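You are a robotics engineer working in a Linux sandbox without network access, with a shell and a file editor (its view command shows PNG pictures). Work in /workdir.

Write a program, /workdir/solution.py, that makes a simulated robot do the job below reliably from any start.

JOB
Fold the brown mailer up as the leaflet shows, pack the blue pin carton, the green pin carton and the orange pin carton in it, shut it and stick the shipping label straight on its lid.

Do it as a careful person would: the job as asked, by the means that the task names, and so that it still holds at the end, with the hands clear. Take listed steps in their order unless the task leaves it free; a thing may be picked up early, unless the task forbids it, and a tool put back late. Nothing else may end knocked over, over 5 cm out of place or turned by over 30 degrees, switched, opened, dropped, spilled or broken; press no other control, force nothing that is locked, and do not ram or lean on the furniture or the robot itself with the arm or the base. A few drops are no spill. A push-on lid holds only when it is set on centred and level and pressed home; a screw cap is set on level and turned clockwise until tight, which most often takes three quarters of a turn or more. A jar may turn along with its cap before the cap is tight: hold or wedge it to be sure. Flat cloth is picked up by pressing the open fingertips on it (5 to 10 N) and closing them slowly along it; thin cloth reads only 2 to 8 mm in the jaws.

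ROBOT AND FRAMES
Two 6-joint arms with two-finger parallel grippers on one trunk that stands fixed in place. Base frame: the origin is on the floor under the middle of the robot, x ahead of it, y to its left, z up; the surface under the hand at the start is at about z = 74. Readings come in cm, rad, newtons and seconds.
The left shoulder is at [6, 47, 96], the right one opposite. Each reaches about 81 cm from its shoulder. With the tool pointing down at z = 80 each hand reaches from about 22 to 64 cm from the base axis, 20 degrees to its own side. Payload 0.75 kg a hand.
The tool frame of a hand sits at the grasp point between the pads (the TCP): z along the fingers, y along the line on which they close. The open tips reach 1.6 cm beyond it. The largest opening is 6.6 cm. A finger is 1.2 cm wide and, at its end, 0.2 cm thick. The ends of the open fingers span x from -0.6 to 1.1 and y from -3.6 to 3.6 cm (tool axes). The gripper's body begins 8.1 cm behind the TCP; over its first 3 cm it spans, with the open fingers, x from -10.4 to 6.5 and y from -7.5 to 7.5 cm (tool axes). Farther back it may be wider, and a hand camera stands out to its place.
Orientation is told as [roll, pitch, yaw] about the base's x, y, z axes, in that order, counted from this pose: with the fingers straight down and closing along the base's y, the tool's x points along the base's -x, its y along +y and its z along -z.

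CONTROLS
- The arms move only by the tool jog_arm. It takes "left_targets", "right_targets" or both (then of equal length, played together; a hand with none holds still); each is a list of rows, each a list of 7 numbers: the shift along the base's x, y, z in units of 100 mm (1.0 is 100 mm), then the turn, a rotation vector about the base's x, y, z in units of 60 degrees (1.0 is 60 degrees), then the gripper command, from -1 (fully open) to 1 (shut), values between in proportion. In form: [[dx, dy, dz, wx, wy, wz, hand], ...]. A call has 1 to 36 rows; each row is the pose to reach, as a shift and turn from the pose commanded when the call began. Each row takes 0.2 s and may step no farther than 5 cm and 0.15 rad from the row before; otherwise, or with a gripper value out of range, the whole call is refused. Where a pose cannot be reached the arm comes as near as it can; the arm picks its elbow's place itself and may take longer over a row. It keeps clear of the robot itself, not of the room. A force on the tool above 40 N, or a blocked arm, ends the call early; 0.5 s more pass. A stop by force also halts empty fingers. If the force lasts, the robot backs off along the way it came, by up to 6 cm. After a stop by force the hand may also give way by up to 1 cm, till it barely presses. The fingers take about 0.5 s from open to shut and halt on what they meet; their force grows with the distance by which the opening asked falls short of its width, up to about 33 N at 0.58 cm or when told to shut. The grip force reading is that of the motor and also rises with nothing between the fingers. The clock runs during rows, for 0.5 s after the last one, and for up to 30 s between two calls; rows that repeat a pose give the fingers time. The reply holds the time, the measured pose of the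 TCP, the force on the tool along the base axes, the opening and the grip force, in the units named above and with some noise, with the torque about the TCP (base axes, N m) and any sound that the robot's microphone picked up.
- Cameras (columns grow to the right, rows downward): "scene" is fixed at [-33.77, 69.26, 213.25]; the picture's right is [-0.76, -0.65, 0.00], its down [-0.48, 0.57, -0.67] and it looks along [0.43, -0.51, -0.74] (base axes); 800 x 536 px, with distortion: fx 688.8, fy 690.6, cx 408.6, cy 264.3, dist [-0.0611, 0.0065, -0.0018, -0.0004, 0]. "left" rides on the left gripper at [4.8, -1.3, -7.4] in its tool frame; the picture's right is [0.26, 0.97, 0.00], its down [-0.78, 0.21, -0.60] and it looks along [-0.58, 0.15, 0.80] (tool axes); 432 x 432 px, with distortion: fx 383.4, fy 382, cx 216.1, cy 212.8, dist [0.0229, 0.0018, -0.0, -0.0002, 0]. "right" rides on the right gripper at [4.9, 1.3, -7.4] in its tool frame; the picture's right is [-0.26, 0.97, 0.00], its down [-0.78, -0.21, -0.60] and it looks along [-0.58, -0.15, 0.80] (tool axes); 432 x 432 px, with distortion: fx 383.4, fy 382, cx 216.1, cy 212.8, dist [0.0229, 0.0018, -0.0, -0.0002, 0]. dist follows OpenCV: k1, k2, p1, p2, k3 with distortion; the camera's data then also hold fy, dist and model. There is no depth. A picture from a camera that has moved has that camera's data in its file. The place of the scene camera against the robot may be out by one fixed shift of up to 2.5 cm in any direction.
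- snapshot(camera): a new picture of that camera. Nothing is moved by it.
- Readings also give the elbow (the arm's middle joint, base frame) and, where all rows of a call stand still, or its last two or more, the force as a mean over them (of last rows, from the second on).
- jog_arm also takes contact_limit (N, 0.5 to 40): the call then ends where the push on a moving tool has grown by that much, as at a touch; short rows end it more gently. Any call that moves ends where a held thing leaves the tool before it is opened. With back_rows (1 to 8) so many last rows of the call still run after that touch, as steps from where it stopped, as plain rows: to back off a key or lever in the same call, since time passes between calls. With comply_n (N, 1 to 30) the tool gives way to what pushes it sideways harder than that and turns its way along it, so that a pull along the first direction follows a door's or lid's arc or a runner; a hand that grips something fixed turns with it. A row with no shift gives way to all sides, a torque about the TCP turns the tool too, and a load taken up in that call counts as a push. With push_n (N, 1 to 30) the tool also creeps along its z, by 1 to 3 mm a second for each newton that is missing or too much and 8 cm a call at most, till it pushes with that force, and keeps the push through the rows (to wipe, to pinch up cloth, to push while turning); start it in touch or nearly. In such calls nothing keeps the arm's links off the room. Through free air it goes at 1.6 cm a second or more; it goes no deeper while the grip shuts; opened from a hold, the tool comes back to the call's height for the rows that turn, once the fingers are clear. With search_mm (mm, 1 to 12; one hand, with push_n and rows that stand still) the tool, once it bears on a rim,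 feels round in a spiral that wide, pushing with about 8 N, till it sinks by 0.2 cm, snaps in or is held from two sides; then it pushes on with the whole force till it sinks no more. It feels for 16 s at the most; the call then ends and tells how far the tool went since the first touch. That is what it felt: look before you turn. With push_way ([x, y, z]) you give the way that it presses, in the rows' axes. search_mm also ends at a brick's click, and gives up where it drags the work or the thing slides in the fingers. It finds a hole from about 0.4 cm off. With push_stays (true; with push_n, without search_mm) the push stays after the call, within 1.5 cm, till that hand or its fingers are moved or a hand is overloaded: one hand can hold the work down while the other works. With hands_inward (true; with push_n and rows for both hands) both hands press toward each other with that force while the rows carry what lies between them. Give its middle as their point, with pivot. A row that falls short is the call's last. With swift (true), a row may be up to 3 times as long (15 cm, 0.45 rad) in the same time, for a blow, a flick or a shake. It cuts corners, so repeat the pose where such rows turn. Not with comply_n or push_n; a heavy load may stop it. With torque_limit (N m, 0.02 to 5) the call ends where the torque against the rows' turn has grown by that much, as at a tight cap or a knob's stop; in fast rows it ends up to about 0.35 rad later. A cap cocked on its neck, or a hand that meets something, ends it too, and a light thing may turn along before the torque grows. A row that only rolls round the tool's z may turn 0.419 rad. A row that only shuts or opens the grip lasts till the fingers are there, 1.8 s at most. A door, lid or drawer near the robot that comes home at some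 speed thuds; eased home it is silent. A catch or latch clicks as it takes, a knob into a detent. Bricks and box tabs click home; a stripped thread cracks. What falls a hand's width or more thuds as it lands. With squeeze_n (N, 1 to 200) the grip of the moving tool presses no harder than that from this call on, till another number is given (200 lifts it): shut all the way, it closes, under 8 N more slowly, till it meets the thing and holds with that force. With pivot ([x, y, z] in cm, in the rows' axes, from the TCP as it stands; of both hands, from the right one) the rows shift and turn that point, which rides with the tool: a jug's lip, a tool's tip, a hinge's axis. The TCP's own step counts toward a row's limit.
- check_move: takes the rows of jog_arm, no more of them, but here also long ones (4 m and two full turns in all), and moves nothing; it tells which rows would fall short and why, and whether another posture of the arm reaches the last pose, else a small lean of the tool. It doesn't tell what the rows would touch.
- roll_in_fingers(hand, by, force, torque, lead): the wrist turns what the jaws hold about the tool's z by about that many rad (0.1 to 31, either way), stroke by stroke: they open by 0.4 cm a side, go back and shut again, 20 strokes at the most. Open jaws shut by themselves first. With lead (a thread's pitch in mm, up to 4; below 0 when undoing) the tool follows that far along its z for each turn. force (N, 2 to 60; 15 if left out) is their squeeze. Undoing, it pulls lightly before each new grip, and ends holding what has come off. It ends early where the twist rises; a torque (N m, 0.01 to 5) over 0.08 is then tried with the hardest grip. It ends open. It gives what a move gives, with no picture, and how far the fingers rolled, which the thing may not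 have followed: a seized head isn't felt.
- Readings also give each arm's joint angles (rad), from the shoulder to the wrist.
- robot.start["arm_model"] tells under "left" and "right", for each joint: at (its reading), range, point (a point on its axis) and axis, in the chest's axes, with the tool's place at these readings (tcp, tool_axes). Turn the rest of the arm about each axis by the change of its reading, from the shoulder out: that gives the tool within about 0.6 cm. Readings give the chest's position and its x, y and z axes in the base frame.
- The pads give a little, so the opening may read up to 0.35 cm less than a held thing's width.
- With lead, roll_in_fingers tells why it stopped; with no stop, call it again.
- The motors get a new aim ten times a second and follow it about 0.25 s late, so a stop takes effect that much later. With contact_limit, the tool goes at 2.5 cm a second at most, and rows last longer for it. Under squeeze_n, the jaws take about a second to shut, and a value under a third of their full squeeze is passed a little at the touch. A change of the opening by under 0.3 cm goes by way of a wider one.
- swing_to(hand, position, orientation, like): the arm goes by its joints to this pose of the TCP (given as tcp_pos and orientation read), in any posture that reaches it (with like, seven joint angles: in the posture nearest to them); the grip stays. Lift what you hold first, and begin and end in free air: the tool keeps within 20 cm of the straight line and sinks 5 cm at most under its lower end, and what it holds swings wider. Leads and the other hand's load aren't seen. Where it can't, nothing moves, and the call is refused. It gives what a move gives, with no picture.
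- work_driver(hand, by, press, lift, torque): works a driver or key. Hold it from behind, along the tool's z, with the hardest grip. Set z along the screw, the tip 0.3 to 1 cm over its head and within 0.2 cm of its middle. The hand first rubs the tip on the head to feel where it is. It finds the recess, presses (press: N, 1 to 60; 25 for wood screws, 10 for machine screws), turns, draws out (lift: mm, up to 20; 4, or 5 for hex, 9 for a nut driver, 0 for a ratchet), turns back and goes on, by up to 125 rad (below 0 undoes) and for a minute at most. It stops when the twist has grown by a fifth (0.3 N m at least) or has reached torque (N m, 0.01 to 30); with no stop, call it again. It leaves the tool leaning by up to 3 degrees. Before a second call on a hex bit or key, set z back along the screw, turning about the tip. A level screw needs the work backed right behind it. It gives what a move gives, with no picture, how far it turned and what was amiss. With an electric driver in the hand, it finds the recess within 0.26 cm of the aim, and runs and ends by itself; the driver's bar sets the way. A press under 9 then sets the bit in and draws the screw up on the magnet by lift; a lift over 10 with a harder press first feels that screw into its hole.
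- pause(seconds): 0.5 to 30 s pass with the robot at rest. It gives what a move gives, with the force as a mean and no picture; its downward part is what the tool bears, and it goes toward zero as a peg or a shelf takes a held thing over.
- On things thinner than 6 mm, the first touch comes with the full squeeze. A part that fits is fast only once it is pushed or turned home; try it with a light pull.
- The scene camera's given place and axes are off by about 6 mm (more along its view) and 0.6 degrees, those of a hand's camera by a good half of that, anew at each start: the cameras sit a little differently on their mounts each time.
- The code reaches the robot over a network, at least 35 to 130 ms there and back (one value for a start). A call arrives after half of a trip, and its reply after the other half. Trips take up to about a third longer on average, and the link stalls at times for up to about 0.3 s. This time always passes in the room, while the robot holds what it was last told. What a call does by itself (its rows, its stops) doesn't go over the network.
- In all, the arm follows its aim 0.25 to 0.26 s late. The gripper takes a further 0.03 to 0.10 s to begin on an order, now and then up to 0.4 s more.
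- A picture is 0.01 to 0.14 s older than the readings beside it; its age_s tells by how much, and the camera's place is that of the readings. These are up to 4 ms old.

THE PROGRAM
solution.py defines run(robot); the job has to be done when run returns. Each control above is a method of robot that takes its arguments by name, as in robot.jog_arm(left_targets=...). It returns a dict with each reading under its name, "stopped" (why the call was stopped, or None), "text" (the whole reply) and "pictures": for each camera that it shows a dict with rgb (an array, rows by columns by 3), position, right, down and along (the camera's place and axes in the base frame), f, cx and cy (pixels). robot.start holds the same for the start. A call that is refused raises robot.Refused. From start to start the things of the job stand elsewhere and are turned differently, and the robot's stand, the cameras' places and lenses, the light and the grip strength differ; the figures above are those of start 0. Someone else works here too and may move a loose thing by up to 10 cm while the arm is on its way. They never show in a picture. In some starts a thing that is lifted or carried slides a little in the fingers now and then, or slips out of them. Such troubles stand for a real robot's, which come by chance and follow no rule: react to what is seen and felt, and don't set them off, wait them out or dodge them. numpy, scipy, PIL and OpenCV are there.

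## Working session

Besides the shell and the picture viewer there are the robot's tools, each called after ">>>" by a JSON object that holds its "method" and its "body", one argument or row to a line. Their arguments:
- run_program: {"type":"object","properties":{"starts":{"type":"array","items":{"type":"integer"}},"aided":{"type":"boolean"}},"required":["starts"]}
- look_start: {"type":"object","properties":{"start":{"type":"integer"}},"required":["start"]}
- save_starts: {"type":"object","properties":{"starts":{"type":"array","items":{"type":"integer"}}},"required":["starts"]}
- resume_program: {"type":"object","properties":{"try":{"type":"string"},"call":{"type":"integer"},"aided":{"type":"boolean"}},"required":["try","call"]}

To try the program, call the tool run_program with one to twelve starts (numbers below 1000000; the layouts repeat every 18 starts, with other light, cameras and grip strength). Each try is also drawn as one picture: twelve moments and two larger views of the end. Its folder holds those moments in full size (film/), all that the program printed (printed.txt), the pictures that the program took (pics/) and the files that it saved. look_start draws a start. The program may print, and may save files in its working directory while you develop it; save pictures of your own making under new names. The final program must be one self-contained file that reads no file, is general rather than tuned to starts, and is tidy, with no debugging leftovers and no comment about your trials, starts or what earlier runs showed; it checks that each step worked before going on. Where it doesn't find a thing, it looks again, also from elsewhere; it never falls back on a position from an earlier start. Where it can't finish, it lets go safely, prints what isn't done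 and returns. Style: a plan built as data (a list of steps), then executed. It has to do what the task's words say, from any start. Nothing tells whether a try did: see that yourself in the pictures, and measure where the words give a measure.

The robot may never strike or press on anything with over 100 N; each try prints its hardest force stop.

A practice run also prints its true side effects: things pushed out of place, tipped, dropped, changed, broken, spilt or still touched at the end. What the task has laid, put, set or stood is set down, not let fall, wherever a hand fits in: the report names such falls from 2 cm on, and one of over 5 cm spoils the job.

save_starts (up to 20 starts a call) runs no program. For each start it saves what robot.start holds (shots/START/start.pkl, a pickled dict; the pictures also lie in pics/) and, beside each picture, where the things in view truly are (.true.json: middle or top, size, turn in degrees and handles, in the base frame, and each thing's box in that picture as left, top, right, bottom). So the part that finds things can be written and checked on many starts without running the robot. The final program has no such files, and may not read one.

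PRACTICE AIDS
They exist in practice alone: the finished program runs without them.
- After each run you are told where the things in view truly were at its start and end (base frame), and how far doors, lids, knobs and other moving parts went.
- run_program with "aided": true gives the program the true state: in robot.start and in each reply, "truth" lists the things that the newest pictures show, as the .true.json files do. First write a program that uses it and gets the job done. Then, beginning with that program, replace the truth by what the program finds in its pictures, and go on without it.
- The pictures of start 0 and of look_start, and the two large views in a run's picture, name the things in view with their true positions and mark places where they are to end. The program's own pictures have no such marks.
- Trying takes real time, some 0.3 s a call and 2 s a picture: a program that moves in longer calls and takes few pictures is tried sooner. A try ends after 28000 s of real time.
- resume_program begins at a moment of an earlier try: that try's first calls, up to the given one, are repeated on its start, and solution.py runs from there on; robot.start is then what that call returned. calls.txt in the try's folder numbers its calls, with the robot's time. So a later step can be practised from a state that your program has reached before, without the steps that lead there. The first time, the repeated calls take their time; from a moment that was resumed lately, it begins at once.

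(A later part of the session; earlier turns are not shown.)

View /tmp/end2.png

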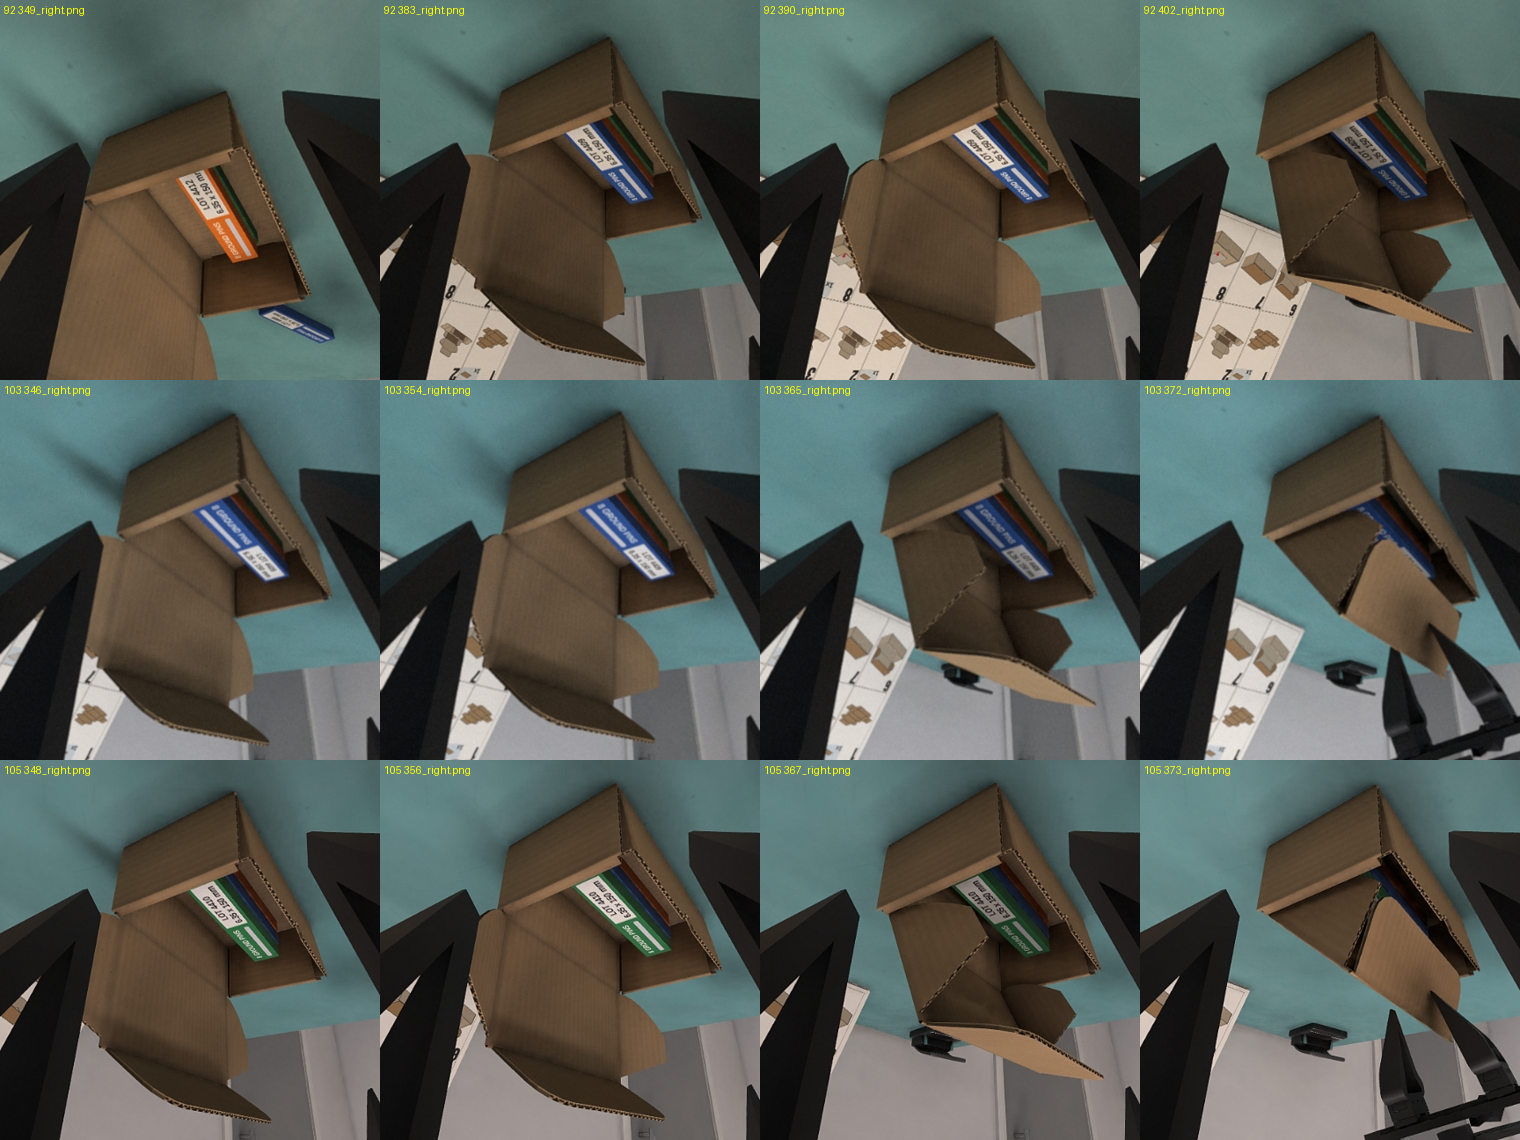

